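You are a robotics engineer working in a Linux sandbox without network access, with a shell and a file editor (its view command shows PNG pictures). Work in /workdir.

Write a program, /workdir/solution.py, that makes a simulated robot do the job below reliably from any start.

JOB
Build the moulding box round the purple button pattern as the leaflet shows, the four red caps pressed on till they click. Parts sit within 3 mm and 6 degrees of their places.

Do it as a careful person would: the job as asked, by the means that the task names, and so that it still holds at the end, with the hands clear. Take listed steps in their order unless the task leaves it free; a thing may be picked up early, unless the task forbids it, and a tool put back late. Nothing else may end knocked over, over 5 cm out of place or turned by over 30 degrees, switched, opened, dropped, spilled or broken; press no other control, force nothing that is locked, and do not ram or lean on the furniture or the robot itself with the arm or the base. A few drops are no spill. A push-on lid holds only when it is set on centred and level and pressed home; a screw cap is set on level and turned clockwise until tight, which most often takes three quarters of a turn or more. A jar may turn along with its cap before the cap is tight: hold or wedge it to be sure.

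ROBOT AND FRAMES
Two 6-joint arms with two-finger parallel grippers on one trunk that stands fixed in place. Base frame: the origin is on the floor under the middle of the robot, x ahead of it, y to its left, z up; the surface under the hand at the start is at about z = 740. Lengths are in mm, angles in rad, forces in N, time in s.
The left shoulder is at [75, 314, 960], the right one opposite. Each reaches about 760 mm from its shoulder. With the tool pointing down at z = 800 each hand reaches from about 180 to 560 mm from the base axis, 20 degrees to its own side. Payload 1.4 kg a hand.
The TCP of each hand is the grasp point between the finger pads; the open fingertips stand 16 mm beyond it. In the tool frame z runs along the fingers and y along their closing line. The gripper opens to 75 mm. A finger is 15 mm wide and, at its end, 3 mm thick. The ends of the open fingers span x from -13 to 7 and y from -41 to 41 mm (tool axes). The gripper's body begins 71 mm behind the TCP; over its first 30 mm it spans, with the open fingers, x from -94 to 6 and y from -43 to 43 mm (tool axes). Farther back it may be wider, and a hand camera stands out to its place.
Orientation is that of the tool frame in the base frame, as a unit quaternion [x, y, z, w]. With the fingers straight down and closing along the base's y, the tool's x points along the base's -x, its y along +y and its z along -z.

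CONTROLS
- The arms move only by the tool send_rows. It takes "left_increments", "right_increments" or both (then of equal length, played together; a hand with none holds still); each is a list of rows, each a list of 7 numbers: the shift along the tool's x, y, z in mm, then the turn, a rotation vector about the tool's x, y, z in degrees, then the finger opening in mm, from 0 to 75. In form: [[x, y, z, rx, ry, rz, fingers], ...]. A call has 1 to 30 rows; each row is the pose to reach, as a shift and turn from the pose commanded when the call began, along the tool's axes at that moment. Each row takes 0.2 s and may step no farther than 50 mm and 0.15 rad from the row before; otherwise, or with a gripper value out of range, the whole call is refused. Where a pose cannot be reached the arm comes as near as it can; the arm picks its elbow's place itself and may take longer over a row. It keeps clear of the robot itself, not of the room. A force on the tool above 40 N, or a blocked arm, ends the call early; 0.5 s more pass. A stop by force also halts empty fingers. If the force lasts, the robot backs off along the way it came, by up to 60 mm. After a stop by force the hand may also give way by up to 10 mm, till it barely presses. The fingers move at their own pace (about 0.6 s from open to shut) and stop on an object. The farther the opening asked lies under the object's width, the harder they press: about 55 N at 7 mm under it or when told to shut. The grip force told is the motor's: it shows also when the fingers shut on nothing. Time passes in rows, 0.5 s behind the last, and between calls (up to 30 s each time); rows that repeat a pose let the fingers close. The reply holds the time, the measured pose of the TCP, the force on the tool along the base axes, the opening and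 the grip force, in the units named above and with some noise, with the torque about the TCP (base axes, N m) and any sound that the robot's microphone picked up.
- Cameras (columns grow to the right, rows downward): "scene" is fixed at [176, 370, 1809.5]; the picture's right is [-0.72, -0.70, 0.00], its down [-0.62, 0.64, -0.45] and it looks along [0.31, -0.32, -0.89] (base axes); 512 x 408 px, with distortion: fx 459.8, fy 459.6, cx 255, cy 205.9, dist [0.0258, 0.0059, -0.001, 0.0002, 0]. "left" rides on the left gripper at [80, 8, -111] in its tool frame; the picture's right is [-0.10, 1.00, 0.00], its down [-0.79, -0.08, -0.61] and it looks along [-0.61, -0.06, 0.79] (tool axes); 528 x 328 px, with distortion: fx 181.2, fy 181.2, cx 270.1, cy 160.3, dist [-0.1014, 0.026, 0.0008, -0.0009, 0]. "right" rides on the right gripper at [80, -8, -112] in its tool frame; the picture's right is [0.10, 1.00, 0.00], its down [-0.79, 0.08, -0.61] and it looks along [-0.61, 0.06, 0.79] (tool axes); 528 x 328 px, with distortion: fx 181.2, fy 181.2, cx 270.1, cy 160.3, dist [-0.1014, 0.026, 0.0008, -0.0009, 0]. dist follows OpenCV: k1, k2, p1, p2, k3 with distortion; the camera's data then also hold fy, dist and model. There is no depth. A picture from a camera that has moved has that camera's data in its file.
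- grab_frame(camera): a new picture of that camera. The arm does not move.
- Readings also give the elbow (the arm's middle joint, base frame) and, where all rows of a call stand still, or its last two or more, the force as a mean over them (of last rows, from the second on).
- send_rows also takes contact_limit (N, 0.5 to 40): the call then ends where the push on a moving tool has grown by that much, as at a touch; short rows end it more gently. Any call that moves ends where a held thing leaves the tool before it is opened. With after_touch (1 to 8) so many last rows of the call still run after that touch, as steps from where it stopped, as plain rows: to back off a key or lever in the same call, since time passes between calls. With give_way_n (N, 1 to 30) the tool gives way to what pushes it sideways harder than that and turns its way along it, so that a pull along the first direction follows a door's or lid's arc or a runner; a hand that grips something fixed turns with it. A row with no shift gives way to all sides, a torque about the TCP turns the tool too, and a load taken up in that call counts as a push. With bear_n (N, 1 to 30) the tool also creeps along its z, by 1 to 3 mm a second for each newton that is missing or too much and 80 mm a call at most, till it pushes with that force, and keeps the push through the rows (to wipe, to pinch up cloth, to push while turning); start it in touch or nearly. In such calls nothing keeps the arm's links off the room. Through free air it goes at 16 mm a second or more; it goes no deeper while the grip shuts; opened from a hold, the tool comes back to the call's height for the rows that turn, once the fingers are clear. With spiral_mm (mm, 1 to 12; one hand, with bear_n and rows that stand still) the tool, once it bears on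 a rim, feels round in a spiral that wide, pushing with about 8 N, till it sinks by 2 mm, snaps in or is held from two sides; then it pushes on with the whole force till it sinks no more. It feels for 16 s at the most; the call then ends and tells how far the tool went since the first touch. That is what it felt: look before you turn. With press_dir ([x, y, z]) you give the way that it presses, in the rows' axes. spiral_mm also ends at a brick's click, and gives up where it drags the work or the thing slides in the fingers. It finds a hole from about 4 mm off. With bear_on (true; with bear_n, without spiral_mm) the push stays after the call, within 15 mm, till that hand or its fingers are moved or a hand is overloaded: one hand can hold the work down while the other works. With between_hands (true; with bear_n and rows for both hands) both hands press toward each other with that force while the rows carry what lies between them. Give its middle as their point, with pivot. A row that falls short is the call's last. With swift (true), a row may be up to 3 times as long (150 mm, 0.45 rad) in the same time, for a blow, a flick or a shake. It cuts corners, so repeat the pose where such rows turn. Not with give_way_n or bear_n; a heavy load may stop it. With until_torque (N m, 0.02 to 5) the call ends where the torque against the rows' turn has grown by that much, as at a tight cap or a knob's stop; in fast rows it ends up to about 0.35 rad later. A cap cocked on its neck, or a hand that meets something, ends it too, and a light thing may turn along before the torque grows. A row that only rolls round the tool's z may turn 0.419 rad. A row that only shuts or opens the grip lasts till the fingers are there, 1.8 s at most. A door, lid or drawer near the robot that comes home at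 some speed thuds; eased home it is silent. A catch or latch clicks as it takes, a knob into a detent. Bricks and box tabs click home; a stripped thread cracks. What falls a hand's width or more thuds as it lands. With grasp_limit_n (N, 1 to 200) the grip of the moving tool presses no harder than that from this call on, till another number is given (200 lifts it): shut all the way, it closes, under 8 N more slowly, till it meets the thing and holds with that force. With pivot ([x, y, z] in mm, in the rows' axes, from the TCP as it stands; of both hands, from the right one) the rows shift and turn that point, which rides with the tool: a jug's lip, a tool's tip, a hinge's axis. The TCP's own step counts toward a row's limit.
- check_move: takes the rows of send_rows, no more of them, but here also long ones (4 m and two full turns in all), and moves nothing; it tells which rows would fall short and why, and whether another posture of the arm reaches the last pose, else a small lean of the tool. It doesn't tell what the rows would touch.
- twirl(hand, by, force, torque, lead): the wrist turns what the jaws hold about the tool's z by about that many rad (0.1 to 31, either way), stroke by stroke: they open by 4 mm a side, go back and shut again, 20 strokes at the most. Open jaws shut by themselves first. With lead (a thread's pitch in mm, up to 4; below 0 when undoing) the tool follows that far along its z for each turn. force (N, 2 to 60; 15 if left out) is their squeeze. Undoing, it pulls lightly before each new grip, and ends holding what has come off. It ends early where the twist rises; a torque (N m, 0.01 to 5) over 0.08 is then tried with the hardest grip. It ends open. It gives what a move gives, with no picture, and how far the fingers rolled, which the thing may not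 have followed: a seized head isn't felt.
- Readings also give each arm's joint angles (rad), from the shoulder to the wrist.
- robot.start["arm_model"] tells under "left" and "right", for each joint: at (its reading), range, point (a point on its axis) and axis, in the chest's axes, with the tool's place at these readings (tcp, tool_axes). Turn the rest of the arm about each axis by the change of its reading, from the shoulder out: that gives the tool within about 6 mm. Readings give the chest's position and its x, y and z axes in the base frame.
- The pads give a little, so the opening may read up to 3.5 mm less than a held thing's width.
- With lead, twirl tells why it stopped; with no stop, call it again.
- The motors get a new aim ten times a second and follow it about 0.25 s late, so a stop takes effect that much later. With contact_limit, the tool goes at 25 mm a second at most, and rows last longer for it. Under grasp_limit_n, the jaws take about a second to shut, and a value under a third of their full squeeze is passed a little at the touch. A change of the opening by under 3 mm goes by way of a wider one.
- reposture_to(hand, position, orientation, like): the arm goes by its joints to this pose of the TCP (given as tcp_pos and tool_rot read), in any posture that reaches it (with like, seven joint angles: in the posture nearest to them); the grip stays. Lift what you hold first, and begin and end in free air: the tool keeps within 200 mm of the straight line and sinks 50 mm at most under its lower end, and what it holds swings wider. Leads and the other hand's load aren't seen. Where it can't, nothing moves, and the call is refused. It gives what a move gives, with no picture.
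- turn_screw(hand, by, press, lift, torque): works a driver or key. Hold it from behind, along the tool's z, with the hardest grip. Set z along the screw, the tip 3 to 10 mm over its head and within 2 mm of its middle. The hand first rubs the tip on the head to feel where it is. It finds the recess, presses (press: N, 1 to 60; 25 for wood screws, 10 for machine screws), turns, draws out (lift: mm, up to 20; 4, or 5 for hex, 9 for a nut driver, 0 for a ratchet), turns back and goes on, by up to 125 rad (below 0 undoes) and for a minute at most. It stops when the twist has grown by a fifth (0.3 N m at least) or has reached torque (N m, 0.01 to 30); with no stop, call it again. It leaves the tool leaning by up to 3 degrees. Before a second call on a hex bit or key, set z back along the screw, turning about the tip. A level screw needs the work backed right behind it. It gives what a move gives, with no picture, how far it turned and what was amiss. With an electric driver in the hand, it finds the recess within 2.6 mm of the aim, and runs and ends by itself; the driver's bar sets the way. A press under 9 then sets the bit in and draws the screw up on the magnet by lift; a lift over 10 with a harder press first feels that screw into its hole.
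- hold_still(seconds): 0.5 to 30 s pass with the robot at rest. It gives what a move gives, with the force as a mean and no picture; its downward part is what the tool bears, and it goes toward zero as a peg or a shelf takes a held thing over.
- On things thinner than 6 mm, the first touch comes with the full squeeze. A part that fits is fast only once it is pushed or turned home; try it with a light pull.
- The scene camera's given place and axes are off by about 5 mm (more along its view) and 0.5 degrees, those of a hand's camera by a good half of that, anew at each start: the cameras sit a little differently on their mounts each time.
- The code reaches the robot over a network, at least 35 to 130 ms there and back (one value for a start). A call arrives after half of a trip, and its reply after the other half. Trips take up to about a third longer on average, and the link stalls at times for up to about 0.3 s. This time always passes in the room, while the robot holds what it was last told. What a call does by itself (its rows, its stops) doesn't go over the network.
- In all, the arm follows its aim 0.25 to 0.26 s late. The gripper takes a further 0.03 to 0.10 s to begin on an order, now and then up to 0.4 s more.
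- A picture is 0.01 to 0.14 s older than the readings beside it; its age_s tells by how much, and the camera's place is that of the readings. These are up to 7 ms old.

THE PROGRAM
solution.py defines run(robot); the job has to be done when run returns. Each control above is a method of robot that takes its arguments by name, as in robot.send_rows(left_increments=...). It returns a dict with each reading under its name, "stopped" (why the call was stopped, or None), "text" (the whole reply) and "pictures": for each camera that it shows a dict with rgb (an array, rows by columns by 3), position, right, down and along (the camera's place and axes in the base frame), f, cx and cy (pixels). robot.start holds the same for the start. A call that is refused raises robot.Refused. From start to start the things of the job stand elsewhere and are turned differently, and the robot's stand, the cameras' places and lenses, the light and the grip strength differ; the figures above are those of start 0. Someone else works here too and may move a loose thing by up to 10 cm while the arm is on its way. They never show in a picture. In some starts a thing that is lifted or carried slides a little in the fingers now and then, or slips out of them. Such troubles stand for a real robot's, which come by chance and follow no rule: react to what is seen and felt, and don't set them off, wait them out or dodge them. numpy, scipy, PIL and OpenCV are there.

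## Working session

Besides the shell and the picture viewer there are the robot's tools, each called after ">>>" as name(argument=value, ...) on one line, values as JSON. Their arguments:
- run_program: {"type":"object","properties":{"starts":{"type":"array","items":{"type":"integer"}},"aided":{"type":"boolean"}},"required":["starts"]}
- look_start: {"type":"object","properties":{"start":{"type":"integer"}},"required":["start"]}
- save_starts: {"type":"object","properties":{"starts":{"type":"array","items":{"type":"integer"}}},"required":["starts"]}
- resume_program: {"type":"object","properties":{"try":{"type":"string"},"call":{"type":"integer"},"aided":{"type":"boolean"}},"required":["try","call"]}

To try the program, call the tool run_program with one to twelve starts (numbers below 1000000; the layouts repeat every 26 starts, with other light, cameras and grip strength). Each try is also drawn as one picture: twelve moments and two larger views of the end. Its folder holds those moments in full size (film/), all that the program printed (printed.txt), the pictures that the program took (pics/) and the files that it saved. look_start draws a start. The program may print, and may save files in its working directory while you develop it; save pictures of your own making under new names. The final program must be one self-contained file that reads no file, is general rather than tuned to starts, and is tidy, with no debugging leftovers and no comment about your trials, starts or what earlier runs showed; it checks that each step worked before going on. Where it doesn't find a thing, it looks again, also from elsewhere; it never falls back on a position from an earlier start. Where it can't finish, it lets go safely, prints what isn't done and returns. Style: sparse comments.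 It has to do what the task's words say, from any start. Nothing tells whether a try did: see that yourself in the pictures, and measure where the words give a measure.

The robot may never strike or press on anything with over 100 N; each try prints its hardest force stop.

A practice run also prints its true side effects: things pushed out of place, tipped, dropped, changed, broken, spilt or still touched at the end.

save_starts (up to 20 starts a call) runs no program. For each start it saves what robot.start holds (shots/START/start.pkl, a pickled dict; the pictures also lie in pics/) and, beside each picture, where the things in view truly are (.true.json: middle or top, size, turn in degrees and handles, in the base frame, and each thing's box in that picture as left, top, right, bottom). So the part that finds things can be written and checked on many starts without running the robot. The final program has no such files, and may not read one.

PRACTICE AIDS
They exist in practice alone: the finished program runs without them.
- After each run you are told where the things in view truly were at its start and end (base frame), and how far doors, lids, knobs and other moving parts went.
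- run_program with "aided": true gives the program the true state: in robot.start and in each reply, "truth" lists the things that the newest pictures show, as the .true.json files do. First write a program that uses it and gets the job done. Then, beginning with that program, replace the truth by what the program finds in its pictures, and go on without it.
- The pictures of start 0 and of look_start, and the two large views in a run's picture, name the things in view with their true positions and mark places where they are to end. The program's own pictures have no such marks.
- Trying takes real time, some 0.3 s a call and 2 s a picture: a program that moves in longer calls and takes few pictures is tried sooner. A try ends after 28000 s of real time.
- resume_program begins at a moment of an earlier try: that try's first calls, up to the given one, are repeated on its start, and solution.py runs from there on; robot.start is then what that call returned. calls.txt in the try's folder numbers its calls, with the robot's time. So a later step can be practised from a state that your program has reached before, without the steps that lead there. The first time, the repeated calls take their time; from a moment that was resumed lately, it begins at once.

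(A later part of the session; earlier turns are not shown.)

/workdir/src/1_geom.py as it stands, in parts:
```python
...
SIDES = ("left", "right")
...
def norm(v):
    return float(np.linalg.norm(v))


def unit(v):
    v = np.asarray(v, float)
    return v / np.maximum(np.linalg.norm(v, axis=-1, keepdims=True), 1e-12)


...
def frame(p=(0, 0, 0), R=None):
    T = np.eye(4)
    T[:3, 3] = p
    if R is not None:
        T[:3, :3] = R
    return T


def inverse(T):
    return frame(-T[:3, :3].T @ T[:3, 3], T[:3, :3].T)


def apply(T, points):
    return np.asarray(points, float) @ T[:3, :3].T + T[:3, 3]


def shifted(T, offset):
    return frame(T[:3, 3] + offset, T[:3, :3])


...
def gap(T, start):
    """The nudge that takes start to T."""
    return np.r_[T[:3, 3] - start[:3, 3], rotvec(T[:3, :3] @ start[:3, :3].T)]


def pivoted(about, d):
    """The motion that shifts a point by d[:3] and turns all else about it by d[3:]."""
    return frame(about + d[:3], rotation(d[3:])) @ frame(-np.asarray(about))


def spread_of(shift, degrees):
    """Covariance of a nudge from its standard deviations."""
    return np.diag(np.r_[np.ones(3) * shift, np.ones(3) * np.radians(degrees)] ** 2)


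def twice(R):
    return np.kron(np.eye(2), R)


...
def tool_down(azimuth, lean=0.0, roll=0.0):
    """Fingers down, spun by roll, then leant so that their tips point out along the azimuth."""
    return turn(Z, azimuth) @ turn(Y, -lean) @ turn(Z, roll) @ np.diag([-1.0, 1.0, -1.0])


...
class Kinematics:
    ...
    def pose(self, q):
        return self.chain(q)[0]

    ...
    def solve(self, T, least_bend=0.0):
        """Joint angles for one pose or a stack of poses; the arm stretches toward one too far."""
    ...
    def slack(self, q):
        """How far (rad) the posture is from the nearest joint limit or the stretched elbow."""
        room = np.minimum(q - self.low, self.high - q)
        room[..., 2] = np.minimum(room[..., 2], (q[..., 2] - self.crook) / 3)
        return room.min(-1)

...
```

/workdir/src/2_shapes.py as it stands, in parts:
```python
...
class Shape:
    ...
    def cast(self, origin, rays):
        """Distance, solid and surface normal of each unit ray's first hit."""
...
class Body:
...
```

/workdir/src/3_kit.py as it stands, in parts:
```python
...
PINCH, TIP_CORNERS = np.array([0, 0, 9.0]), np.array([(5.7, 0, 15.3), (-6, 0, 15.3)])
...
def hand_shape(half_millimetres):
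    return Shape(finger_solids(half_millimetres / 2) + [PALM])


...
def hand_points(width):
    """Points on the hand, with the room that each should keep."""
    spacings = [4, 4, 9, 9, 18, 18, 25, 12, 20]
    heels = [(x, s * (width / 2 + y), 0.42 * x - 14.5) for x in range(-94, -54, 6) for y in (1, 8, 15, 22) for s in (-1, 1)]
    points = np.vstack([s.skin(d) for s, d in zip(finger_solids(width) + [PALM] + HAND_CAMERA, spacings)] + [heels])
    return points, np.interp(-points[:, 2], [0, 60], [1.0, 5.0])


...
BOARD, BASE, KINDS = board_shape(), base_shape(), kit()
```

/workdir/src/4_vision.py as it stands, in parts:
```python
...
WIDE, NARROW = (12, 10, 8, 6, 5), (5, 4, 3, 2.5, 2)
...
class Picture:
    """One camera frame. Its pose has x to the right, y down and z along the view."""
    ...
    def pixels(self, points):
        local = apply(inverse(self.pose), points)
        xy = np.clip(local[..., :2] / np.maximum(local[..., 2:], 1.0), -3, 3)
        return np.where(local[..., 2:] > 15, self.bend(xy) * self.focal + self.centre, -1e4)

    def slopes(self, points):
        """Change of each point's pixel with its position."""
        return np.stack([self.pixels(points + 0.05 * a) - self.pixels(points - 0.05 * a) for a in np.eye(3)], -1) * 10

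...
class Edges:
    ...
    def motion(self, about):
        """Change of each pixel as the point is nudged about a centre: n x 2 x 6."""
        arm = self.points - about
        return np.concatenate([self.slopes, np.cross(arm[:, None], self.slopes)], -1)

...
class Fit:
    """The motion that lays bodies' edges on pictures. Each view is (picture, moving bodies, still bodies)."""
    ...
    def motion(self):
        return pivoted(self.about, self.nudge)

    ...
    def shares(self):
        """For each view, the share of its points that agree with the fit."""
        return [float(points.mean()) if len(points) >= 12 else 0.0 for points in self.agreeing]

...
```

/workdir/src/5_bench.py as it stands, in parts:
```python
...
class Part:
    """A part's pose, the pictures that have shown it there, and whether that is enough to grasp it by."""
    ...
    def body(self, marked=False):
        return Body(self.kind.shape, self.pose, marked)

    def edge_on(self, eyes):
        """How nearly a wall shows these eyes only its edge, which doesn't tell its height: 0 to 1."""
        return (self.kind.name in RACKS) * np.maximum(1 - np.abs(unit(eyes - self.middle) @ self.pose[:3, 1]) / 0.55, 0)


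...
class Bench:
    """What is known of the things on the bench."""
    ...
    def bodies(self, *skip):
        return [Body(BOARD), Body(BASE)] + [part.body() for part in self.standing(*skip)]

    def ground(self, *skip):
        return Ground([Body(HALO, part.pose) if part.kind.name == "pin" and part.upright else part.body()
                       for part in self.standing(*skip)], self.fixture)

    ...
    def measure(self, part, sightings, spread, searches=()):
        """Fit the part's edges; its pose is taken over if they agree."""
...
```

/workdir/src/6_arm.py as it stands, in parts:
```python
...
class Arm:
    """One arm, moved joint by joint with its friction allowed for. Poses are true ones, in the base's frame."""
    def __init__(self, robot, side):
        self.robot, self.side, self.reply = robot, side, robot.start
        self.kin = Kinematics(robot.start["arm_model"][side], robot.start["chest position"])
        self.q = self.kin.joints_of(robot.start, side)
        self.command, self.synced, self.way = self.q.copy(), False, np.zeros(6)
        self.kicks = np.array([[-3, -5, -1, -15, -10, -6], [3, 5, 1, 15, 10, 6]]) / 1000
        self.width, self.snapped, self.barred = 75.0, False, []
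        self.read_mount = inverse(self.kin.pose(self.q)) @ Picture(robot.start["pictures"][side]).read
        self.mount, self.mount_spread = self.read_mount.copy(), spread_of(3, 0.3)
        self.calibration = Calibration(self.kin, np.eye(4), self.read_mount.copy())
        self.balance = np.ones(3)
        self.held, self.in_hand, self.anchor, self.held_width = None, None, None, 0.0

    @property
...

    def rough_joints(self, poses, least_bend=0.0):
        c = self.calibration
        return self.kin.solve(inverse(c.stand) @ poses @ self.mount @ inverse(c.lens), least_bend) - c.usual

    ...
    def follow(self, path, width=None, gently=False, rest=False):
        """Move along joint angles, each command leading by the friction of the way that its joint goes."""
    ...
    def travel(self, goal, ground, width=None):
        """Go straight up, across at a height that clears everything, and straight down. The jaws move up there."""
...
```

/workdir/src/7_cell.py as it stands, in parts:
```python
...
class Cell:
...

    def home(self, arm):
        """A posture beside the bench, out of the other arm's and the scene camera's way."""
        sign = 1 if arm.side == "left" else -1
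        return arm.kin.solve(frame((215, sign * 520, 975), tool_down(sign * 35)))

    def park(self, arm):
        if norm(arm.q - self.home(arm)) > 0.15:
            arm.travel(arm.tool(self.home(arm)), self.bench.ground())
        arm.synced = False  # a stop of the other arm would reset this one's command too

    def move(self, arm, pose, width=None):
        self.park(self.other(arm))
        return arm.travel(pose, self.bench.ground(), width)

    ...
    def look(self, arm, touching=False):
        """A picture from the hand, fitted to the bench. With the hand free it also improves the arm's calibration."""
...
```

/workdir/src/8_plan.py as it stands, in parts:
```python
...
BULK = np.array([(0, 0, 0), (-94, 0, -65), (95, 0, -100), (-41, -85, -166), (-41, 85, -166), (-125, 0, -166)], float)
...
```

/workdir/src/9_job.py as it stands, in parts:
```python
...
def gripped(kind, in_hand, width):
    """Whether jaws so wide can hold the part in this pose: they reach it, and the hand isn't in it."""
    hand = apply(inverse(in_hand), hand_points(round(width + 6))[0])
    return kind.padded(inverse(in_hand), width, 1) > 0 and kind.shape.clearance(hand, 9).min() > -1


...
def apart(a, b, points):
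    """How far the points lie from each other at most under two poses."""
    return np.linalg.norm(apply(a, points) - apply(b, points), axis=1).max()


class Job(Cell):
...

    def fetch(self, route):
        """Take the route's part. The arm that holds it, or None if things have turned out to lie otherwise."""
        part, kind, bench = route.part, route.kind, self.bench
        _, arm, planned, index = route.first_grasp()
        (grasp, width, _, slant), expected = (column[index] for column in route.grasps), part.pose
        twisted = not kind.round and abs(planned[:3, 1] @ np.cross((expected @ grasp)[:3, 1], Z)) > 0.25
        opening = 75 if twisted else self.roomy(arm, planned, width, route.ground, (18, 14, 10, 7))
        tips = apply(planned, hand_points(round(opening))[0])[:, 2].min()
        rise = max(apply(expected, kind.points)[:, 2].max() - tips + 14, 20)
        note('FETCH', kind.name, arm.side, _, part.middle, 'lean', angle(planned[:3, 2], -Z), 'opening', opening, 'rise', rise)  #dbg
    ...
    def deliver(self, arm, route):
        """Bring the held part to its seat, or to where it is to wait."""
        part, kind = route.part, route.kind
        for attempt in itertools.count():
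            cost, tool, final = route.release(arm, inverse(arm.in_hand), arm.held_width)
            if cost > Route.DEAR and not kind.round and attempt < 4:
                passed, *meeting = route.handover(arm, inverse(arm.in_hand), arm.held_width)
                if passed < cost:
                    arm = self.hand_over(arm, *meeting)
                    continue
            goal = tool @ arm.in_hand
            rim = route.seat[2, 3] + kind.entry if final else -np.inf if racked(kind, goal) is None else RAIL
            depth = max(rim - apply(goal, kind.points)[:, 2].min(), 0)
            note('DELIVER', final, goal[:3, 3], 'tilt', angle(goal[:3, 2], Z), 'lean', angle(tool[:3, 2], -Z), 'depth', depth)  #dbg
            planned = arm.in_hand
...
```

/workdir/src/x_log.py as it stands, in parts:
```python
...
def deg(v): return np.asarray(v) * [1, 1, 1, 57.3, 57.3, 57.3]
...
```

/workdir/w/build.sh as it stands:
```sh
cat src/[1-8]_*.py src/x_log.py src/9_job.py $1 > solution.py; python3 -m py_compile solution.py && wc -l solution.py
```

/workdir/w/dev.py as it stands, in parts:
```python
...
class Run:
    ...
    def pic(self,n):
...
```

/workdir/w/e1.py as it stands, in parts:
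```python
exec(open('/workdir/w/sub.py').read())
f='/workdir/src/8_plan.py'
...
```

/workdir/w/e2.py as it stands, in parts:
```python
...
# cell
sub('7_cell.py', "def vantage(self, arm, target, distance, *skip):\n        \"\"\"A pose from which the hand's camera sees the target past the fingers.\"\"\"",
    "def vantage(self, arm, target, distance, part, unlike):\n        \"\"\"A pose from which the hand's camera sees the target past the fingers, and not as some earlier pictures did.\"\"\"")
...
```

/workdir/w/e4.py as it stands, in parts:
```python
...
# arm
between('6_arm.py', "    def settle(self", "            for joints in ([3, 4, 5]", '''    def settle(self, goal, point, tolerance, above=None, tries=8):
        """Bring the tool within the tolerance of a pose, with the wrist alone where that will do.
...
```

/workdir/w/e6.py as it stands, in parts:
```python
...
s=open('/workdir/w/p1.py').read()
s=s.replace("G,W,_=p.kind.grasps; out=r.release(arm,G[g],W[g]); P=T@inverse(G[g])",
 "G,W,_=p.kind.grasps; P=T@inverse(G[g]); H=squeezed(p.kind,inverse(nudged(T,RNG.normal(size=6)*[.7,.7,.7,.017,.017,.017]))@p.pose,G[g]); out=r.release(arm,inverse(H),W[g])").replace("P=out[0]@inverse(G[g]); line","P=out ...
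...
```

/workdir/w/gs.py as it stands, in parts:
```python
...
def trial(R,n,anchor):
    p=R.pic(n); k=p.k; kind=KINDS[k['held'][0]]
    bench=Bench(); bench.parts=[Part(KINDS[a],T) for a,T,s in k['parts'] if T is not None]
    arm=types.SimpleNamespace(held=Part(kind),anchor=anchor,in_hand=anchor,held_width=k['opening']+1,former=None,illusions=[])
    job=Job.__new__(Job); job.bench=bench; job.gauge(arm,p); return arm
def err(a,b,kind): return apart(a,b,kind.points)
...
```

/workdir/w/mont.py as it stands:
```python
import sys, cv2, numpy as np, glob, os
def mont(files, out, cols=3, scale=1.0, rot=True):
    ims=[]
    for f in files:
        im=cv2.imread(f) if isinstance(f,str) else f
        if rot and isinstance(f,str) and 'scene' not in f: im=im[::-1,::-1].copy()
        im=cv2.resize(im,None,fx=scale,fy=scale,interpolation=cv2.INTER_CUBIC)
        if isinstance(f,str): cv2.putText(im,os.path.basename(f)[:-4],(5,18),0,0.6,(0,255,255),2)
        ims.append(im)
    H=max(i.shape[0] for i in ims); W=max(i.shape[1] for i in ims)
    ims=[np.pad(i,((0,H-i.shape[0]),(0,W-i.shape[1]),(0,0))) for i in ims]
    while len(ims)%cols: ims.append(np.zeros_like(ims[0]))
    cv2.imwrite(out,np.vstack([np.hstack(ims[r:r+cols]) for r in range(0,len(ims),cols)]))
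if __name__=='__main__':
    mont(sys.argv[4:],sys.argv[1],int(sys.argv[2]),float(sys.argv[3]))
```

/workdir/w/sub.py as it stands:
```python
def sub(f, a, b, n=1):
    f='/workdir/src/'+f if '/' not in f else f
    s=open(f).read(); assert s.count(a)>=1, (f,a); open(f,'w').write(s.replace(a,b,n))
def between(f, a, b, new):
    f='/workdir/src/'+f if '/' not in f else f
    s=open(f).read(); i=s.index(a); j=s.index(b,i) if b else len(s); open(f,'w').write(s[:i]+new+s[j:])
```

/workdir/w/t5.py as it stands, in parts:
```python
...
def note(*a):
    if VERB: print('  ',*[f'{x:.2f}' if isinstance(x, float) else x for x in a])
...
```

```bash
cd /workdir; export OMP_NUM_THREADS=1; nproc; cat > w/gs3.py <<'EOF'
__name__='x'; exec(open('/workdir/w/gs.py').read())
kind=KINDS['short wall']
def refit(R,n,anchor,level):
    p=R.pic(n); k=p.k; tool=p.tool; RR=twice(tool[:3,:3])
    bench=Bench(); bench.parts=[Part(KINDS[a],T) for a,T,s in k['parts'] if T is not None]
    poses=[tool@pivoted(PINCH,np.r_[0,0,0,math.radians(a)*Y])@anchor for a in range(-9,10,3)]
    poses=[tool@anchor]+[shifted(T,(level-apply(T,kind.points)[:,2].min())*(Z-tool[2,1]*tool[:3,1])) for T in poses]
    out=[]
    for T in poses:
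        f=Fit([(p,[Body(kind.shape,T,True)],bench.bodies()+p.robot[:1])],apply(tool,PINCH),RR@spread_of((0.7,0.25,0.7),(0.8,0.6,0.8))@RR.T,(3,2,2))
        out.append((f.quality,f.support,f.closeness,inverse(tool)@f.motion@T))
    return out
rng=np.random.default_rng(0)
name=sys.argv[1]; R=Run(name); tr=open(f'/workdir/runs/{name}/trace.txt').read().splitlines()
fakes=[int(l[1:].split()[0]) for l in tr if 'TOSS fake' in l]; n0=fakes[int(sys.argv[2])]
true=R.kept[n0]['held'][1]
ns=[n for n,k in sorted(R.kept.items()) if n>n0 and k['held']][1:6:2]
rows=[]
for n in ns:
    tool=R.pic(n).tool; truth=trial(R,n,true).in_hand; low=apply(tool@truth,kind.points)[:,2].min()
    for t in range(8):
        dz,pitch=(rng.uniform(4,10),rng.uniform(-9,9)*(t%2)) if t<6 else (0,0)
        M=pivoted(apply(tool,PINCH),np.r_[dz*(Z-tool[2,1]*tool[:3,1]),math.radians(pitch)*tool[:3,1]])
        anchor=inverse(tool)@M@tool@true
        level=low+rng.normal()*0.7-(0 if t<6 else rng.uniform(3,7))
        early=apply(tool@anchor,kind.points)[:,2].min()-level
        o=refit(R,n,anchor,level); s=np.array([a+b for a,b,c,_ in o]); e=np.array([err(x[3],truth,kind) for x in o])
        print(n,f'dz {dz:.1f} pitch {pitch:5.1f} early {early:4.1f} score',s,'pick',s.argmax(),f'err {e[0]:.1f} -> {e[s.argmax()]:.1f} (best {e.min():.1f})')
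EOF
for a in "045_start298 0" "045_start298 1" "045_start290 0" "045_start290 1"; do (python3 w/gs3.py $a > "w/o_${a// /_}.txt" 2>&1 &) ; done; sleep 45; tail -n 30 w/o_045*
```

```text
1
==> w/o_045_start290_0.txt <==
142 dz 7.8 pitch  -0.0 early  7.4 score [1.32 1.52 1.52 1.54 1.52 1.42 1.32 0.94] pick 3 err 7.6 -> 5.3 (best 0.3)
142 dz 4.1 pitch   5.6 early -2.3 score [1.34 1.55 1.48 1.45 1.25 1.1  0.71 0.99] pick 1 err 7.9 -> 5.7 (best 0.9)
142 dz 7.6 pitch   0.0 early  8.2 score [1.33 1.56 1.47 1.52 1.51 1.45 1.3  1.11] pick 1 err 7.4 -> 14.5 (best 0.5)
142 dz 9.6 pitch   5.7 early  3.4 score [1.21 1.51 1.52 1.43 1.29 1.14 0.69 0.65] pick 2 err 13.2 -> 1.1 (best 1.1)
142 dz 9.1 pitch  -0.0 early 10.1 score [1.24 1.55 1.55 1.54 1.56 1.44 1.26 1.14] pick 4 err 8.9 -> 0.7 (best 0.7)
142 dz 5.1 pitch   6.5 early -1.8 score [1.26 1.5  1.55 1.42 1.28 1.15 0.64 0.96] pick 2 err 9.5 -> 1.0 (best 1.0)
142 dz 0.0 pitch   0.0 early  4.5 score [1.52 1.51 1.51 1.59 1.53 1.47 1.39 1.24] pick 3 err 0.0 -> 5.0 (best 0.0)
142 dz 0.0 pitch   0.0 early  3.7 score [1.52 1.49 1.53 1.52 1.53 1.52 1.32 1.25] pick 4 err 0.0 -> 3.6 (best 0.0)
153 dz 8.0 pitch   0.0 early  7.7 score [1.24 1.42 1.49 1.5  1.52 1.37 1.27 1.03] pick 4 err 7.7 -> 0.3 (best 0.3)
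153 dz 6.3 pitch   8.9 early -2.4 score [1.21 1.51 1.44 1.29 1.13 0.83 0.61 1.12] pick 1 err 12.7 -> 1.3 (best 1.3)
153 dz 8.1 pitch   0.0 early  9.1 score [1.2  1.44 1.46 1.56 1.6  1.53 1.27 1.09] pick 4 err 7.9 -> 0.8 (best 0.8)
153 dz 6.3 pitch  -6.6 early  3.8 score [1.29 0.92 1.35 1.43 1.42 1.41 1.46 1.41] pick 6 err 14.6 -> 1.4 (best 1.4)
153 dz 7.2 pitch  -0.0 early  7.9 score [1.26 1.41 1.47 1.5  1.6  1.41 1.29 1.12] pick 4 err 7.0 -> 0.6 (best 0.6)
153 dz 9.3 pitch   7.8 early  0.1 score [1.13 1.52 1.49 1.24 1.12 0.85 0.63 1.11] pick 1 err 14.2 -> 2.8 (best 2.8)
153 dz 0.0 pitch   0.0 early  5.5 score [1.52 1.45 1.48 1.58 1.56 1.58 1.41 1.29] pick 3 err 0.0 -> 6.1 (best 0.0)
153 dz 0.0 pitch   0.0 early  3.7 score [1.52 1.46 1.45 1.55 1.53 1.52 1.38 1.21] pick 3 err 0.0 -> 4.5 (best 0.0)
160 dz 6.3 pitch   0.0 early  5.5 score [1.3  1.52 1.56 1.62 1.61 1.42 1.21 1.05] pick 3 err 6.1 -> 5.4 (best 0.7)
160 dz 7.7 pitch  -7.5 early  4.2 score [1.29 1.24 1.49 1.54 1.55 1.51 1.6  1.46] pick 6 err 17.5 -> 3.3 (best 3.3)
160 dz 8.7 pitch  -0.0 early  8.9 score [1.18 1.56 1.58 1.58 1.59 1.43 1.21 1.08] pick 4 err 8.6 -> 0.1 (best 0.1)
160 dz 4.4 pitch  -2.9 early  3.2 score [1.43 1.5  1.59 1.51 1.59 1.58 1.44 1.22] pick 4 err 8.2 -> 5.0 (best 0.2)
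160 dz 6.7 pitch   0.0 early  7.7 score [1.32 1.58 1.6  1.63 1.62 1.47 1.16 1.15] pick 3 err 6.5 -> 4.1 (best 0.8)
160 dz 4.3 pitch  -1.7 early  4.8 score [1.48 1.6  1.58 1.63 1.63 1.59 1.38 1.25] pick 3 err 6.4 -> 7.3 (best 1.4)
160 dz 0.0 pitch   0.0 early  4.3 score [1.61 1.44 1.56 1.57 1.56 1.59 1.34 1.17] pick 0 err 0.0 -> 0.0 (best 0.0)
160 dz 0.0 pitch   0.0 early  5.6 score [1.61 1.43 1.56 1.68 1.62 1.58 1.49 1.44] pick 3 err 0.0 -> 6.4 (best 0.0)

==> w/o_045_start290_1.txt <==
218 dz 7.8 pitch  -0.0 early  7.4 score [0.81 1.08 1.06 1.06 1.09 1.15 1.2  1.14] pick 6 err 7.9 -> 10.1 (best 0.5)
218 dz 4.1 pitch   5.6 early -0.1 score [1.02 1.06 1.1  1.15 0.99 1.1  0.91 0.92] pick 3 err 9.6 -> 4.6 (best 0.7)
218 dz 7.6 pitch   0.0 early  8.2 score [0.86 1.01 1.11 1.06 1.14 1.28 1.12 1.09] pick 5 err 7.7 -> 4.1 (best 0.5)
218 dz 9.6 pitch   5.7 early  5.6 score [0.75 0.99 1.11 1.19 0.96 1.11 1.01 0.79] pick 3 err 14.7 -> 4.5 (best 1.0)
218 dz 9.1 pitch  -0.0 early 10.1 score [0.88 1.01 1.06 0.97 1.15 1.27 1.24 1.15] pick 5 err 9.1 -> 3.7 (best 0.8)
218 dz 5.1 pitch   6.5 early  0.7 score [0.99 1.01 1.05 1.14 1.   0.83 0.9  0.76] pick 3 err 11.4 -> 5.5 (best 0.9)
218 dz 0.0 pitch   0.0 early  4.5 score [1.15 0.99 1.03 0.87 0.92 1.02 1.22 1.15] pick 6 err 0.0 -> 6.2 (best 0.0)
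218 dz 0.0 pitch   0.0 early  3.6 score [1.15 0.98 0.97 0.97 0.97 1.05 1.13 1.11] pick 0 err 0.0 -> 0.0 (best 0.0)
225 dz 8.0 pitch   0.0 early  7.1 score [0.86 1.02 1.   1.11 1.07 1.36 0.86 0.76] pick 5 err 7.9 -> 5.3 (best 0.7)
225 dz 6.3 pitch   8.9 early  0.5 score [0.88 1.07 1.21 1.03 0.85 0.83 1.02 0.95] pick 2 err 15.2 -> 5.1 (best 0.4)
225 dz 8.1 pitch   0.0 early  8.6 score [0.86 1.01 1.03 1.07 1.12 1.24 0.95 0.93] pick 5 err 8.0 -> 4.2 (best 0.6)
225 dz 6.3 pitch  -6.6 early  3.6 score [1.09 1.15 1.09 1.05 1.   1.05 1.11 1.21] pick 7 err 12.7 -> 3.9 (best 0.8)
225 dz 7.2 pitch  -0.0 early  7.3 score [0.85 1.02 1.   1.04 1.1  1.25 0.91 0.87] pick 5 err 7.1 -> 4.8 (best 0.4)
225 dz 9.3 pitch   7.8 early  2.6 score [0.71 1.06 1.36 1.03 0.73 0.89 0.9  0.99] pick 2 err 16.8 -> 4.2 (best 2.1)
225 dz 0.0 pitch   0.0 early  4.9 score [1.08 0.97 0.98 1.01 0.95 1.13 1.46 1.21] pick 6 err 0.0 -> 6.7 (best 0.0)
225 dz 0.0 pitch   0.0 early  3.1 score [1.08 0.94 1.01 1.02 0.98 1.11 1.25 1.1 ] pick 6 err 0.0 -> 7.4 (best 0.0)
237 dz 6.3 pitch   0.0 early  5.3 score [0.94 0.89 0.99 1.05 1.31 1.16 0.9  1.02] pick 4 err 6.7 -> 0.9 (best 0.9)
237 dz 7.7 pitch  -7.5 early  1.1 score [0.87 1.02 0.93 0.91 0.96 0.93 1.18 1.36] pick 7 err 15.1 -> 2.1 (best 2.1)
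237 dz 8.7 pitch  -0.0 early  8.7 score [0.95 1.04 0.99 1.27 1.28 1.26 0.86 0.91] pick 4 err 9.1 -> 0.0 (best 0.0)
237 dz 4.4 pitch  -2.9 early  1.7 score [0.93 0.93 0.93 0.95 1.19 1.16 1.2  0.95] pick 6 err 7.1 -> 4.6 (best 1.9)
237 dz 6.7 pitch   0.0 early  7.5 score [0.94 1.05 1.09 1.19 1.19 1.26 0.98 0.88] pick 5 err 7.1 -> 3.7 (best 1.7)
237 dz 4.3 pitch  -1.7 early  3.7 score [1.01 1.19 1.11 1.13 1.11 1.26 1.07 0.91] pick 5 err 5.8 -> 1.0 (best 1.0)
237 dz 0.0 pitch   0.0 early  4.1 score [1.3  1.06 1.2  1.12 1.05 1.13 1.18 1.01] pick 0 err 0.0 -> 0.0 (best 0.0)
237 dz 0.0 pitch   0.0 early  5.4 score [1.3  1.08 1.19 1.05 1.33 0.98 1.17 1.08] pick 4 err 0.0 -> 5.4 (best 0.0)

==> w/o_045_start298_0.txt <==
172 dz 7.8 pitch  -0.0 early  7.1 score [1.16 1.19 1.25 1.22 1.22 1.03 1.11 0.86] pick 2 err 7.7 -> 6.9 (best 1.4)
172 dz 4.1 pitch   5.6 early -0.7 score [1.27 1.18 1.19 1.09 0.9  0.99 0.89 0.72] pick 0 err 9.1 -> 9.1 (best 1.4)
172 dz 7.6 pitch   0.0 early  7.8 score [1.2  1.19 1.26 1.23 1.2  1.07 1.27 1.03] pick 6 err 7.5 -> 9.6 (best 1.2)
172 dz 9.6 pitch   5.7 early  5.0 score [1.04 1.17 1.21 1.16 1.04 0.9  0.85 0.71] pick 2 err 14.6 -> 1.6 (best 1.6)
172 dz 9.1 pitch  -0.0 early  9.7 score [1.18 1.2  1.17 1.17 1.15 1.19 1.26 1.12] pick 6 err 9.0 -> 9.1 (best 0.9)
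172 dz 5.1 pitch   6.5 early  0.0 score [0.88 1.08 1.2  1.09 0.88 0.96 0.85 0.76] pick 2 err 11.0 -> 1.7 (best 1.7)
172 dz 0.0 pitch   0.0 early  4.1 score [1.31 1.13 1.38 1.36 1.31 1.34 1.29 1.26] pick 2 err 0.0 -> 8.9 (best 0.0)
172 dz 0.0 pitch   0.0 early  3.3 score [1.31 1.23 1.38 1.37 1.34 1.3  1.25 1.28] pick 2 err 0.0 -> 8.1 (best 0.0)
180 dz 8.0 pitch   0.0 early  7.2 score [1.19 1.35 1.32 1.41 1.46 1.49 1.46 1.27] pick 5 err 8.0 -> 5.8 (best 0.7)
180 dz 6.3 pitch   8.9 early  0.1 score [1.4  1.42 1.47 1.37 1.4  1.22 1.07 0.94] pick 2 err 14.5 -> 4.9 (best 1.2)
180 dz 8.1 pitch   0.0 early  8.6 score [1.17 1.37 1.17 1.39 1.47 1.43 1.39 1.44] pick 4 err 8.1 -> 0.5 (best 0.5)
180 dz 6.3 pitch  -6.6 early  5.4 score [1.31 1.36 1.37 1.34 1.21 1.4  1.49 1.45] pick 6 err 12.3 -> 1.0 (best 1.0)
180 dz 7.2 pitch  -0.0 early  7.4 score [1.12 1.38 1.17 1.5  1.47 1.45 1.4  1.43] pick 3 err 7.2 -> 4.9 (best 0.2)
180 dz 9.3 pitch   7.8 early  2.3 score [1.18 1.45 1.45 1.4  1.42 1.17 1.04 0.89] pick 1 err 16.0 -> 2.0 (best 2.0)
180 dz 0.0 pitch   0.0 early  5.0 score [1.48 1.   1.26 1.27 1.38 1.54 1.49 1.36] pick 5 err 0.0 -> 5.7 (best 0.0)
180 dz 0.0 pitch   0.0 early  3.2 score [1.48 1.1  1.2  1.25 1.45 1.53 1.43 1.41] pick 5 err 0.0 -> 4.1 (best 0.0)
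186 dz 6.3 pitch   0.0 early  4.9 score [0.8  0.93 1.32 1.49 1.54 1.27 1.2  1.05] pick 4 err 6.1 -> 1.6 (best 1.6)
186 dz 7.7 pitch  -7.5 early  4.6 score [1.07 1.06 1.21 1.13 1.27 1.37 1.48 1.18] pick 6 err 14.4 -> 2.5 (best 2.5)
186 dz 8.7 pitch  -0.0 early  8.3 score [1.1  0.93 1.36 1.45 1.36 1.15 1.08 0.92] pick 3 err 8.6 -> 3.9 (best 0.4)
186 dz 4.4 pitch  -2.9 early  5.2 score [1.28 0.91 1.2  1.27 1.57 1.27 0.99 0.84] pick 4 err 6.5 -> 3.8 (best 1.0)
186 dz 6.7 pitch   0.0 early  7.1 score [0.91 1.33 1.43 1.46 1.3  1.16 1.1  0.87] pick 3 err 6.5 -> 4.8 (best 0.7)
186 dz 4.3 pitch  -1.7 early  6.1 score [1.   0.88 1.41 1.56 1.35 1.41 1.14 1.23] pick 3 err 5.4 -> 5.3 (best 1.4)
186 dz 0.0 pitch   0.0 early  3.7 score [1.38 1.09 1.45 1.12 1.34 1.39 1.25 1.2 ] pick 2 err 0.0 -> 8.6 (best 0.0)
186 dz 0.0 pitch   0.0 early  5.0 score [1.38 1.18 1.19 1.27 1.33 1.43 1.42 1.26] pick 5 err 0.0 -> 5.8 (best 0.0)

==> w/o_045_start298_1.txt <==
211 dz 7.8 pitch  -0.0 early  7.2 score [1.37 1.16 1.28 1.19 1.34 1.24 1.34 1.08] pick 0 err 7.2 -> 7.2 (best 0.5)
211 dz 4.1 pitch   5.6 early  3.6 score [1.23 1.19 1.22 1.24 1.28 1.12 1.06 0.9 ] pick 4 err 9.0 -> 5.8 (best 1.1)
211 dz 7.6 pitch   0.0 early  8.0 score [1.34 1.19 1.26 1.24 1.35 1.23 1.24 1.14] pick 4 err 7.1 -> 0.2 (best 0.2)
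211 dz 9.6 pitch   5.7 early  9.3 score [0.93 1.19 1.25 1.21 1.33 1.12 1.07 1.01] pick 4 err 14.6 -> 5.8 (best 1.2)
211 dz 9.1 pitch  -0.0 early  9.8 score [1.17 1.21 1.22 1.19 1.27 1.27 1.26 1.14] pick 5 err 9.0 -> 5.0 (best 0.5)
211 dz 5.1 pitch   6.5 early  4.3 score [1.31 1.18 1.28 1.23 1.27 1.08 1.14 0.88] pick 0 err 10.8 -> 10.8 (best 0.6)
211 dz 0.0 pitch   0.0 early  4.2 score [1.32 1.16 1.06 1.17 1.14 1.24 1.27 1.26] pick 0 err 0.0 -> 0.0 (best 0.0)
211 dz 0.0 pitch   0.0 early  3.4 score [1.32 1.16 1.14 1.19 1.25 1.18 1.29 1.27] pick 0 err 0.0 -> 0.0 (best 0.0)
229 dz 8.0 pitch   0.0 early  7.2 score [0.89 1.05 1.01 1.04 1.13 1.11 1.2  1.18] pick 6 err 8.1 -> 6.2 (best 0.6)
229 dz 6.3 pitch   8.9 early  6.2 score [0.87 1.15 1.03 1.1  1.19 0.95 1.   1.06] pick 4 err 14.7 -> 9.2 (best 0.3)
229 dz 8.1 pitch   0.0 early  8.7 score [0.89 1.1  1.04 1.09 1.19 1.12 1.14 1.24] pick 7 err 8.2 -> 9.0 (best 0.4)
229 dz 6.3 pitch  -6.6 early  1.1 score [1.07 0.99 1.03 1.04 1.04 1.03 1.09 1.12] pick 7 err 12.6 -> 3.3 (best 0.8)
229 dz 7.2 pitch  -0.0 early  7.5 score [0.98 1.09 1.01 1.06 1.12 1.05 1.13 1.19] pick 7 err 7.2 -> 8.9 (best 0.3)
229 dz 9.3 pitch   7.8 early  8.4 score [0.78 1.09 1.16 1.06 1.07 0.83 0.8  0.81] pick 2 err 16.4 -> 2.3 (best 2.3)
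229 dz 0.0 pitch   0.0 early  5.0 score [1.17 1.11 1.11 1.14 0.97 0.97 1.03 1.09] pick 0 err 0.0 -> 0.0 (best 0.0)
229 dz 0.0 pitch   0.0 early  3.3 score [1.17 1.11 1.05 1.12 1.13 0.99 1.11 1.16] pick 0 err 0.0 -> 0.0 (best 0.0)
235 dz 6.3 pitch   0.0 early  5.0 score [1.19 1.53 1.5  1.56 1.62 1.67 1.39 1.15] pick 5 err 6.1 -> 3.7 (best 1.1)
235 dz 7.7 pitch  -7.5 early  1.1 score [1.51 1.41 1.41 1.5  1.52 1.56 1.54 1.66] pick 7 err 14.5 -> 1.9 (best 1.9)
235 dz 8.7 pitch  -0.0 early  8.3 score [1.17 1.55 1.56 1.54 1.68 1.71 1.33 1.21] pick 5 err 8.4 -> 4.6 (best 0.5)
235 dz 4.4 pitch  -2.9 early  1.5 score [1.48 1.46 1.5  1.52 1.59 1.56 1.71 1.35] pick 6 err 6.8 -> 4.4 (best 0.6)
235 dz 6.7 pitch   0.0 early  7.2 score [1.16 1.52 1.54 1.54 1.69 1.7  1.59 1.3 ] pick 5 err 6.4 -> 5.5 (best 0.5)
235 dz 4.3 pitch  -1.7 early  3.5 score [1.35 1.54 1.54 1.59 1.63 1.76 1.73 1.32] pick 5 err 5.6 -> 2.5 (best 2.3)
235 dz 0.0 pitch   0.0 early  3.7 score [1.66 1.55 1.52 1.71 1.66 1.56 1.74 1.41] pick 6 err 0.0 -> 10.0 (best 0.0)
235 dz 0.0 pitch   0.0 early  5.1 score [1.66 1.52 1.58 1.71 1.61 1.43 1.66 1.73] pick 7 err 0.0 -> 12.3 (best 0.0)
```

```bash
cd /workdir; export OMP_NUM_THREADS=1; grep -n "def tool_down" -A6 src/1_geom.py; python3 - <<'EOF'
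exec(open('/workdir/w/dev.py').read())
import types
R=Run('045_start298'); start=R.log[0][2]
rb=types.SimpleNamespace(start=start); arms=[Arm(rb,s) for s in SIDES]
for H,O in ((arms[0],arms[1]),(arms[1],arms[0])):
  s=1 if H.side=='left' else -1
  for hp,ho,op,oo in (((400,110,920),(-25,25),(360,-100,970),(25,15)),((400,110,920),(-25,20),(350,-80,980),(35,5)),((410,100,920),(-30,20),(340,-80,980),(35,5)),((410,100,930),(-30,20),(330,-70,990),(30,10)),((420,100,930),(-30,25),(330,-70,990),(30,10))):
    h=frame(np.multiply(hp,[1,s,1]),tool_down(s*ho[0],ho[1])); o=frame(np.multiply(op,[1,s,1]),tool_down(s*oo[0],oo[1]))
    pts=lambda T,w: apply(T,np.vstack([hand_points(w)[0],BULK]))
    d=np.linalg.norm(pts(h,6)[:,None]-pts(o,75),axis=2).min()
    p=Picture(start['pictures'][O.side]); p.pose=o@O.mount
    m=apply(h,[0,0,22]); v=p.pose[:3,3]-m
    print(H.side,hp,op,'slack',H.kin.slack(H.kin.solve(h)).round(2),O.kin.slack(O.kin.solve(o)).round(2),'gap',d.round(),'uv',p.pixels(m).round(),'dist',norm(v).round(),'face',abs(unit(v)@h[:3,1]).round(2),'px/mm',np.linalg.norm(p.slopes(m),2).round(2),
      'hidden',np.isfinite(cast(p.pose[:3,3],unit(apply(h,[[x,0,z] for x in (-60,0,60) for z in (-10,50)])-p.pose[:3,3]),[Body(hand_shape(2*10),o)])[0]).sum(),np.isfinite(cast(p.pose[:3,3],unit(apply(h,[[x,0,z] for x in (-60,0,60) for z in (-10,50)])-p.pose[:3,3]),[Body(hand_shape(2*75),o)])[0]).sum())
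EOF
```

```text
102:def tool_down(azimuth, lean=0.0, roll=0.0):
103-    """Fingers down, spun by roll, then leant so that their tips point out along the azimuth."""
104-    return turn(Z, azimuth) @ turn(Y, -lean) @ turn(Z, roll) @ np.diag([-1.0, 1.0, -1.0])
105-
106-
107-# ---------------------------------------------------------------- kinematics
108-Traceback (most recent call last):
  File "<stdin>", line 13, in <module>
AttributeError: 'float' object has no attribute 'round'
```

```bash
cd /workdir; export OMP_NUM_THREADS=1; python3 - <<'EOF'
exec(open('/workdir/w/dev.py').read())
import types
R=Run('045_start298'); start=R.log[0][2]
rb=types.SimpleNamespace(start=start); arms=[Arm(rb,s) for s in SIDES]
for H,O in ((arms[0],arms[1]),(arms[1],arms[0])):
  s=1 if H.side=='left' else -1
  for hp,ho,op,oo in (((400,110,920),(-25,25),(360,-100,970),(25,15)),((400,110,920),(-25,20),(350,-80,980),(35,5)),((410,100,920),(-30,20),(340,-80,980),(35,5)),((410,100,930),(-30,20),(330,-70,990),(30,10)),((420,100,930),(-30,25),(330,-100,990),(30,15)),((420,110,920),(-25,25),(330,-90,970),(25,15))):
    h=frame(np.multiply(hp,[1,s,1]),tool_down(s*ho[0],ho[1])); o=frame(np.multiply(op,[1,s,1]),tool_down(s*oo[0],oo[1]))
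    pts=lambda T,w: apply(T,np.vstack([hand_points(w)[0],BULK]))
    d=np.linalg.norm(pts(h,6)[:,None]-pts(o,75),axis=2).min()
    p=Picture(start['pictures'][O.side]); p.pose=o@O.mount
    m=apply(h,[0,0,22]); v=p.pose[:3,3]-m
    rays=unit(apply(h,[[x,0,z] for x in (-60,0,60) for z in (-10,50)])-p.pose[:3,3])
    print(H.side,hp,op,'slack',np.array([H.kin.slack(H.kin.solve(h)),O.kin.slack(O.kin.solve(o))]),'gap',round(d),'uv',p.pixels(m).round(),'dist',round(norm(v)),'face',round(abs(unit(v)@h[:3,1]),2),'px/mm',round(np.linalg.norm(p.slopes(m),2),2),
      'hidden',[np.isfinite(cast(p.pose[:3,3],rays,[Body(hand_shape(2*w),o)])[0]).sum() for w in (10,75)])
EOF
```

```text
left (400, 110, 920) (360, -100, 970) slack [0.52 0.44] gap 59 uv [363. 179.] dist 334 face 0.88 px/mm 0.64 hidden [np.int64(0), np.int64(2)]
left (400, 110, 920) (350, -80, 980) slack [0.49 0.19] gap 45 uv [331. 196.] dist 332 face 0.83 px/mm 0.6 hidden [np.int64(2), np.int64(3)]
left (410, 100, 920) (340, -80, 980) slack [0.46 0.2 ] gap 39 uv [318. 199.] dist 332 face 0.83 px/mm 0.59 hidden [np.int64(4), np.int64(4)]
left (410, 100, 930) (330, -70, 990) slack [0.45 0.28] gap 32 uv [319. 188.] dist 330 face 0.84 px/mm 0.59 hidden [np.int64(2), np.int64(2)]
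left (420, 100, 930) (330, -100, 990) slack [0.48 0.41] gap 57 uv [325. 187.] dist 358 face 0.88 px/mm 0.55 hidden [np.int64(2), np.int64(2)]
left (420, 110, 920) (330, -90, 970) slack [0.5  0.47] gap 60 uv [336. 190.] dist 351 face 0.87 px/mm 0.57 hidden [np.int64(2), np.int64(3)]
right (400, 110, 920) (360, -100, 970) slack [0.52 0.44] gap 59 uv [177. 179.] dist 334 face 0.88 px/mm 0.65 hidden [np.int64(0), np.int64(2)]
right (400, 110, 920) (350, -80, 980) slack [0.49 0.19] gap 45 uv [209. 196.] dist 332 face 0.83 px/mm 0.61 hidden [np.int64(2), np.int64(3)]
right (410, 100, 920) (340, -80, 980) slack [0.46 0.2 ] gap 39 uv [221. 199.] dist 332 face 0.83 px/mm 0.59 hidden [np.int64(4), np.int64(4)]
right (410, 100, 930) (330, -70, 990) slack [0.45 0.28] gap 32 uv [220. 188.] dist 330 face 0.84 px/mm 0.59 hidden [np.int64(2), np.int64(2)]
right (420, 100, 930) (330, -100, 990) slack [0.48 0.41] gap 57 uv [214. 187.] dist 358 face 0.88 px/mm 0.55 hidden [np.int64(2), np.int64(2)]
right (420, 110, 920) (330, -90, 970) slack [0.5  0.47] gap 60 uv [203. 190.] dist 351 face 0.87 px/mm 0.58 hidden [np.int64(2), np.int64(3)]
```

```bash
cd /workdir; grep -n "def measure" -A14 src/5_bench.py; grep -n "sign = \|inward" src/*.py; python3 - <<'EOF'
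exec(open('/workdir/w/sub.py').read())
sub('6_arm.py','''    def rough_joints(self''','''    def posture(self, place, azimuth, lean=0):
        """The joint angles for a pose in the robot's frame, given as for the left arm and mirrored for the right."""
        sign = 1 if self.side == "left" else -1
        return self.kin.solve(frame(np.multiply(place, (1, sign, 1)), tool_down(sign * azimuth, lean)))

    def rough_joints(self''')
sub('6_arm.py','''        self.balance = np.ones(3)
''','''        self.balance = np.ones(3)
        self.home = self.posture((215, 520, 975), 35)  # out of the other arm's and the scene camera's way
''')
between('7_cell.py','    def home(self, arm):','    def park(self','')
sub('7_cell.py','self.home(arm)','arm.home',9)
sub('7_cell.py','''        sign = 1 if arm.side == "left" else -1
        arm.follow(np.linspace(arm.q, arm.kin.solve(frame((400, sign * 190, 1030), tool_down(-sign * 15, 30))), 16)[1:])
''','''        arm.follow(np.linspace(arm.q, arm.posture((400, 190, 1030), -15, 30), 16)[1:])
''')
sub('9_job.py','''    def fetch(self, route):
''','''    def cross_check(self, arm):
        """Gauge a wall that its own hand's camera sees only edge-on with the other hand's camera too."""
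        other, wall = self.other(arm), Part(arm.held.kind, arm.in_hand)
        if wall.edge_on(arm.mount[:3, 3]) < 0.5 or not self.move(arm, arm.tool(arm.posture((400, 110, 920), -25, 25))):
            return
        other.travel(other.tool(other.posture((360, 100, 970), -20, 15)), self.bench.ground(), 10)
        own, side = self.look(arm), self.look(other)
        wall.pose, hand, R = own.tool @ arm.in_hand, own.robot[0], twice(own.tool[:3, :3])
        still = self.bench.bodies() + side.robot
        fingers = Fit([(side, [Body(hand.shape, hand.pose, True), wall.body()], still)], wall.middle, spread_of(1.5, 0.1))
        side.pose = inverse(fingers.motion) @ side.pose
        spread = R @ spread_of((7, 0.3, 7), (0.8, 8, 0.8)) @ R.T
        fit = self.bench.measure(wall, [(own, still + [hand]), (side, still + [hand])], spread, (WIDE, NARROW))
        in_hand = inverse(own.tool) @ wall.pose
        note('CROSS', side.fitted, fingers.quality, fingers.count, fingers.nudge[:3], np.array(fit.shares), fit.count, deg(gap(in_hand, arm.in_hand)))  #dbg
        if fit.shares[1] > 0.65 and gripped(wall.kind, in_hand, arm.held_width):
            arm.in_hand = arm.anchor = in_hand

    def fetch(self, route):
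''')
sub('9_job.py','''        for attempt in itertools.count():
''','''        for attempt in itertools.count():
            if attempt:
                self.cross_check(arm)
''')
EOF
grep -n "self.home(" src/*.py
cat > w/d7.py <<'EOF'

_fetch, _fill, _cross, FAKE = Job.fetch, Job.fill, Job.cross_check, {}
def _fill2(self, name, seat):
    if 'rng' not in FAKE:
        FAKE['rng'] = np.random.default_rng(int(self.robot.start['pictures']['left']['rgb'].sum()) + SALT)
    FAKE['on'] = COUNTS.get(name, 0)
    if name in SKIP: return
    return _fill(self, name, seat)
def _fake(arm, dz, pitch):
    tool = arm.tool()
    note('TOSS fake', arm.held.kind.name, float(dz), float(pitch))
    M = pivoted(apply(tool, PINCH), np.r_[dz * (Z - tool[:3, 1] * tool[2, 1]), math.radians(pitch) * tool[:3, 1]])
    arm.in_hand = arm.anchor = inverse(tool) @ M @ tool @ FAKE['true']
def _fetch2(self, route):
    arm = _fetch(self, route)
    if arm: FAKE['true'] = arm.in_hand
    if arm and FAKE.get('on') and arm.held.kind.name in COUNTS:
        FAKE['on'] -= 1; rng = FAKE['rng']
        if MODE == 'wedge':
            _fake(arm, rng.uniform(4, 10), rng.uniform(-9, 9)); self.cross_check(arm)
            _fake(arm, rng.uniform(0, 2), rng.choice([-1, 1]) * rng.uniform(3, 4.5))
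        else:
            _fake(arm, rng.uniform(4, 10), rng.uniform(-9, 9) * (rng.random() < 0.6))
    return arm
def _cross2(self, arm):
    _cross(self, arm); note('CROSS error', apart(arm.in_hand, FAKE['true'], arm.held.kind.points), deg(gap(arm.in_hand, FAKE['true'])))
Job.fetch, Job.fill, Job.cross_check, Job.inspect = _fetch2, _fill2, _cross2, lambda self: None
BUDGET, SALT, MODE, COUNTS, SKIP = 650, 7, 'wedge', {'short wall': 1}, ('pattern', 'cone', 'cap', 'pin', 'bridge')
EOF
sh w/build.sh w/d7.py
```

```text
221:    def measure(self, part, sightings, spread, searches=()):
222-        """Fit the part's edges; its pose is taken over if they agree."""
223-        fit = Fit([(picture, [part.body(True)], others) for picture, others in sightings], part.middle, spread,
224-                  (4, 3, 2), searches)
225-        if fit.quality > 0.5:
226-            before, part.pose = part.pose, fit.motion @ part.pose
227-            if part.kind.round:
228-                part.pose[:3, :3] = swing(before[:3, 2], part.pose[:3, 2]) @ before[:3, :3]
229-        return fit
230-
231:    def measure_resting(self, part, sightings, doubt, searches=()):
232-        """Fit a loose part in a pose in which it can rest."""
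233-        rack = racked(part.kind, part.pose)
234-        if rack is not None:
235-            part.pose = rack
236-            return self.measure(part, sightings, spread_of((0.8, 1.5 * doubt, 0.3), (0.3, 1, 0.6)), searches)
237-        fit = self.measure(part, sightings, spread_of((doubt, doubt, 0.6), (2, 2, 2 * doubt)), searches)
238-        rest = settled(part.kind, part.pose, self.ground(part))
239-        if fit.quality > 0.5 and angle(rest[:3, 2], part.pose[:3, 2]) < 5 and abs(rest[2, 3] - part.pose[2, 3]) < 3:
240-            part.pose, level = rest, np.abs(rest[2, :3]).max() > 0.9999
241-            fit = self.measure(part, sightings, spread_of((2, 2, 0.15 if level else 0.6), (0.3, 0.3, 3) if level else 2))
242-        return fit
243-
244-    def identify(self, part, poses, pictures):
245-        """Of some guesses at a part's pose, take the one whose edges show best in the pictures."""
src/2_shapes.py:52:    inward = np.sign(corners.mean(0) - corners) * bevel
src/2_shapes.py:53:    return Solid(np.vstack([corners + inward * (1 - axis) for axis in np.eye(3)]), stuff, marked)
src/4_vision.py:309:        design = np.einsum("ni,nij->nj", edges.normal, edges.motion(self.about + self.nudge[:3]))
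src/6_arm.py:52:        self.design = np.hstack([rigid[0], rigid[1] @ twice(T[:3, :3]), J, J * self.kin.loads(q), J * way, np.eye(6)])
src/7_cell.py:21:        sign = 1 if arm.side == "left" else -1
src/7_cell.py:74:        sign = 1 if arm.side == "left" else -1
src/8_plan.py:145:    inward = -1 if arm.side == "left" else 1
src/8_plan.py:147:    return arm.calibration.stand @ np.array([frame((x, 0, 950), tool_down(inward * azimuth, lean, roll))
2643 solution.py
```

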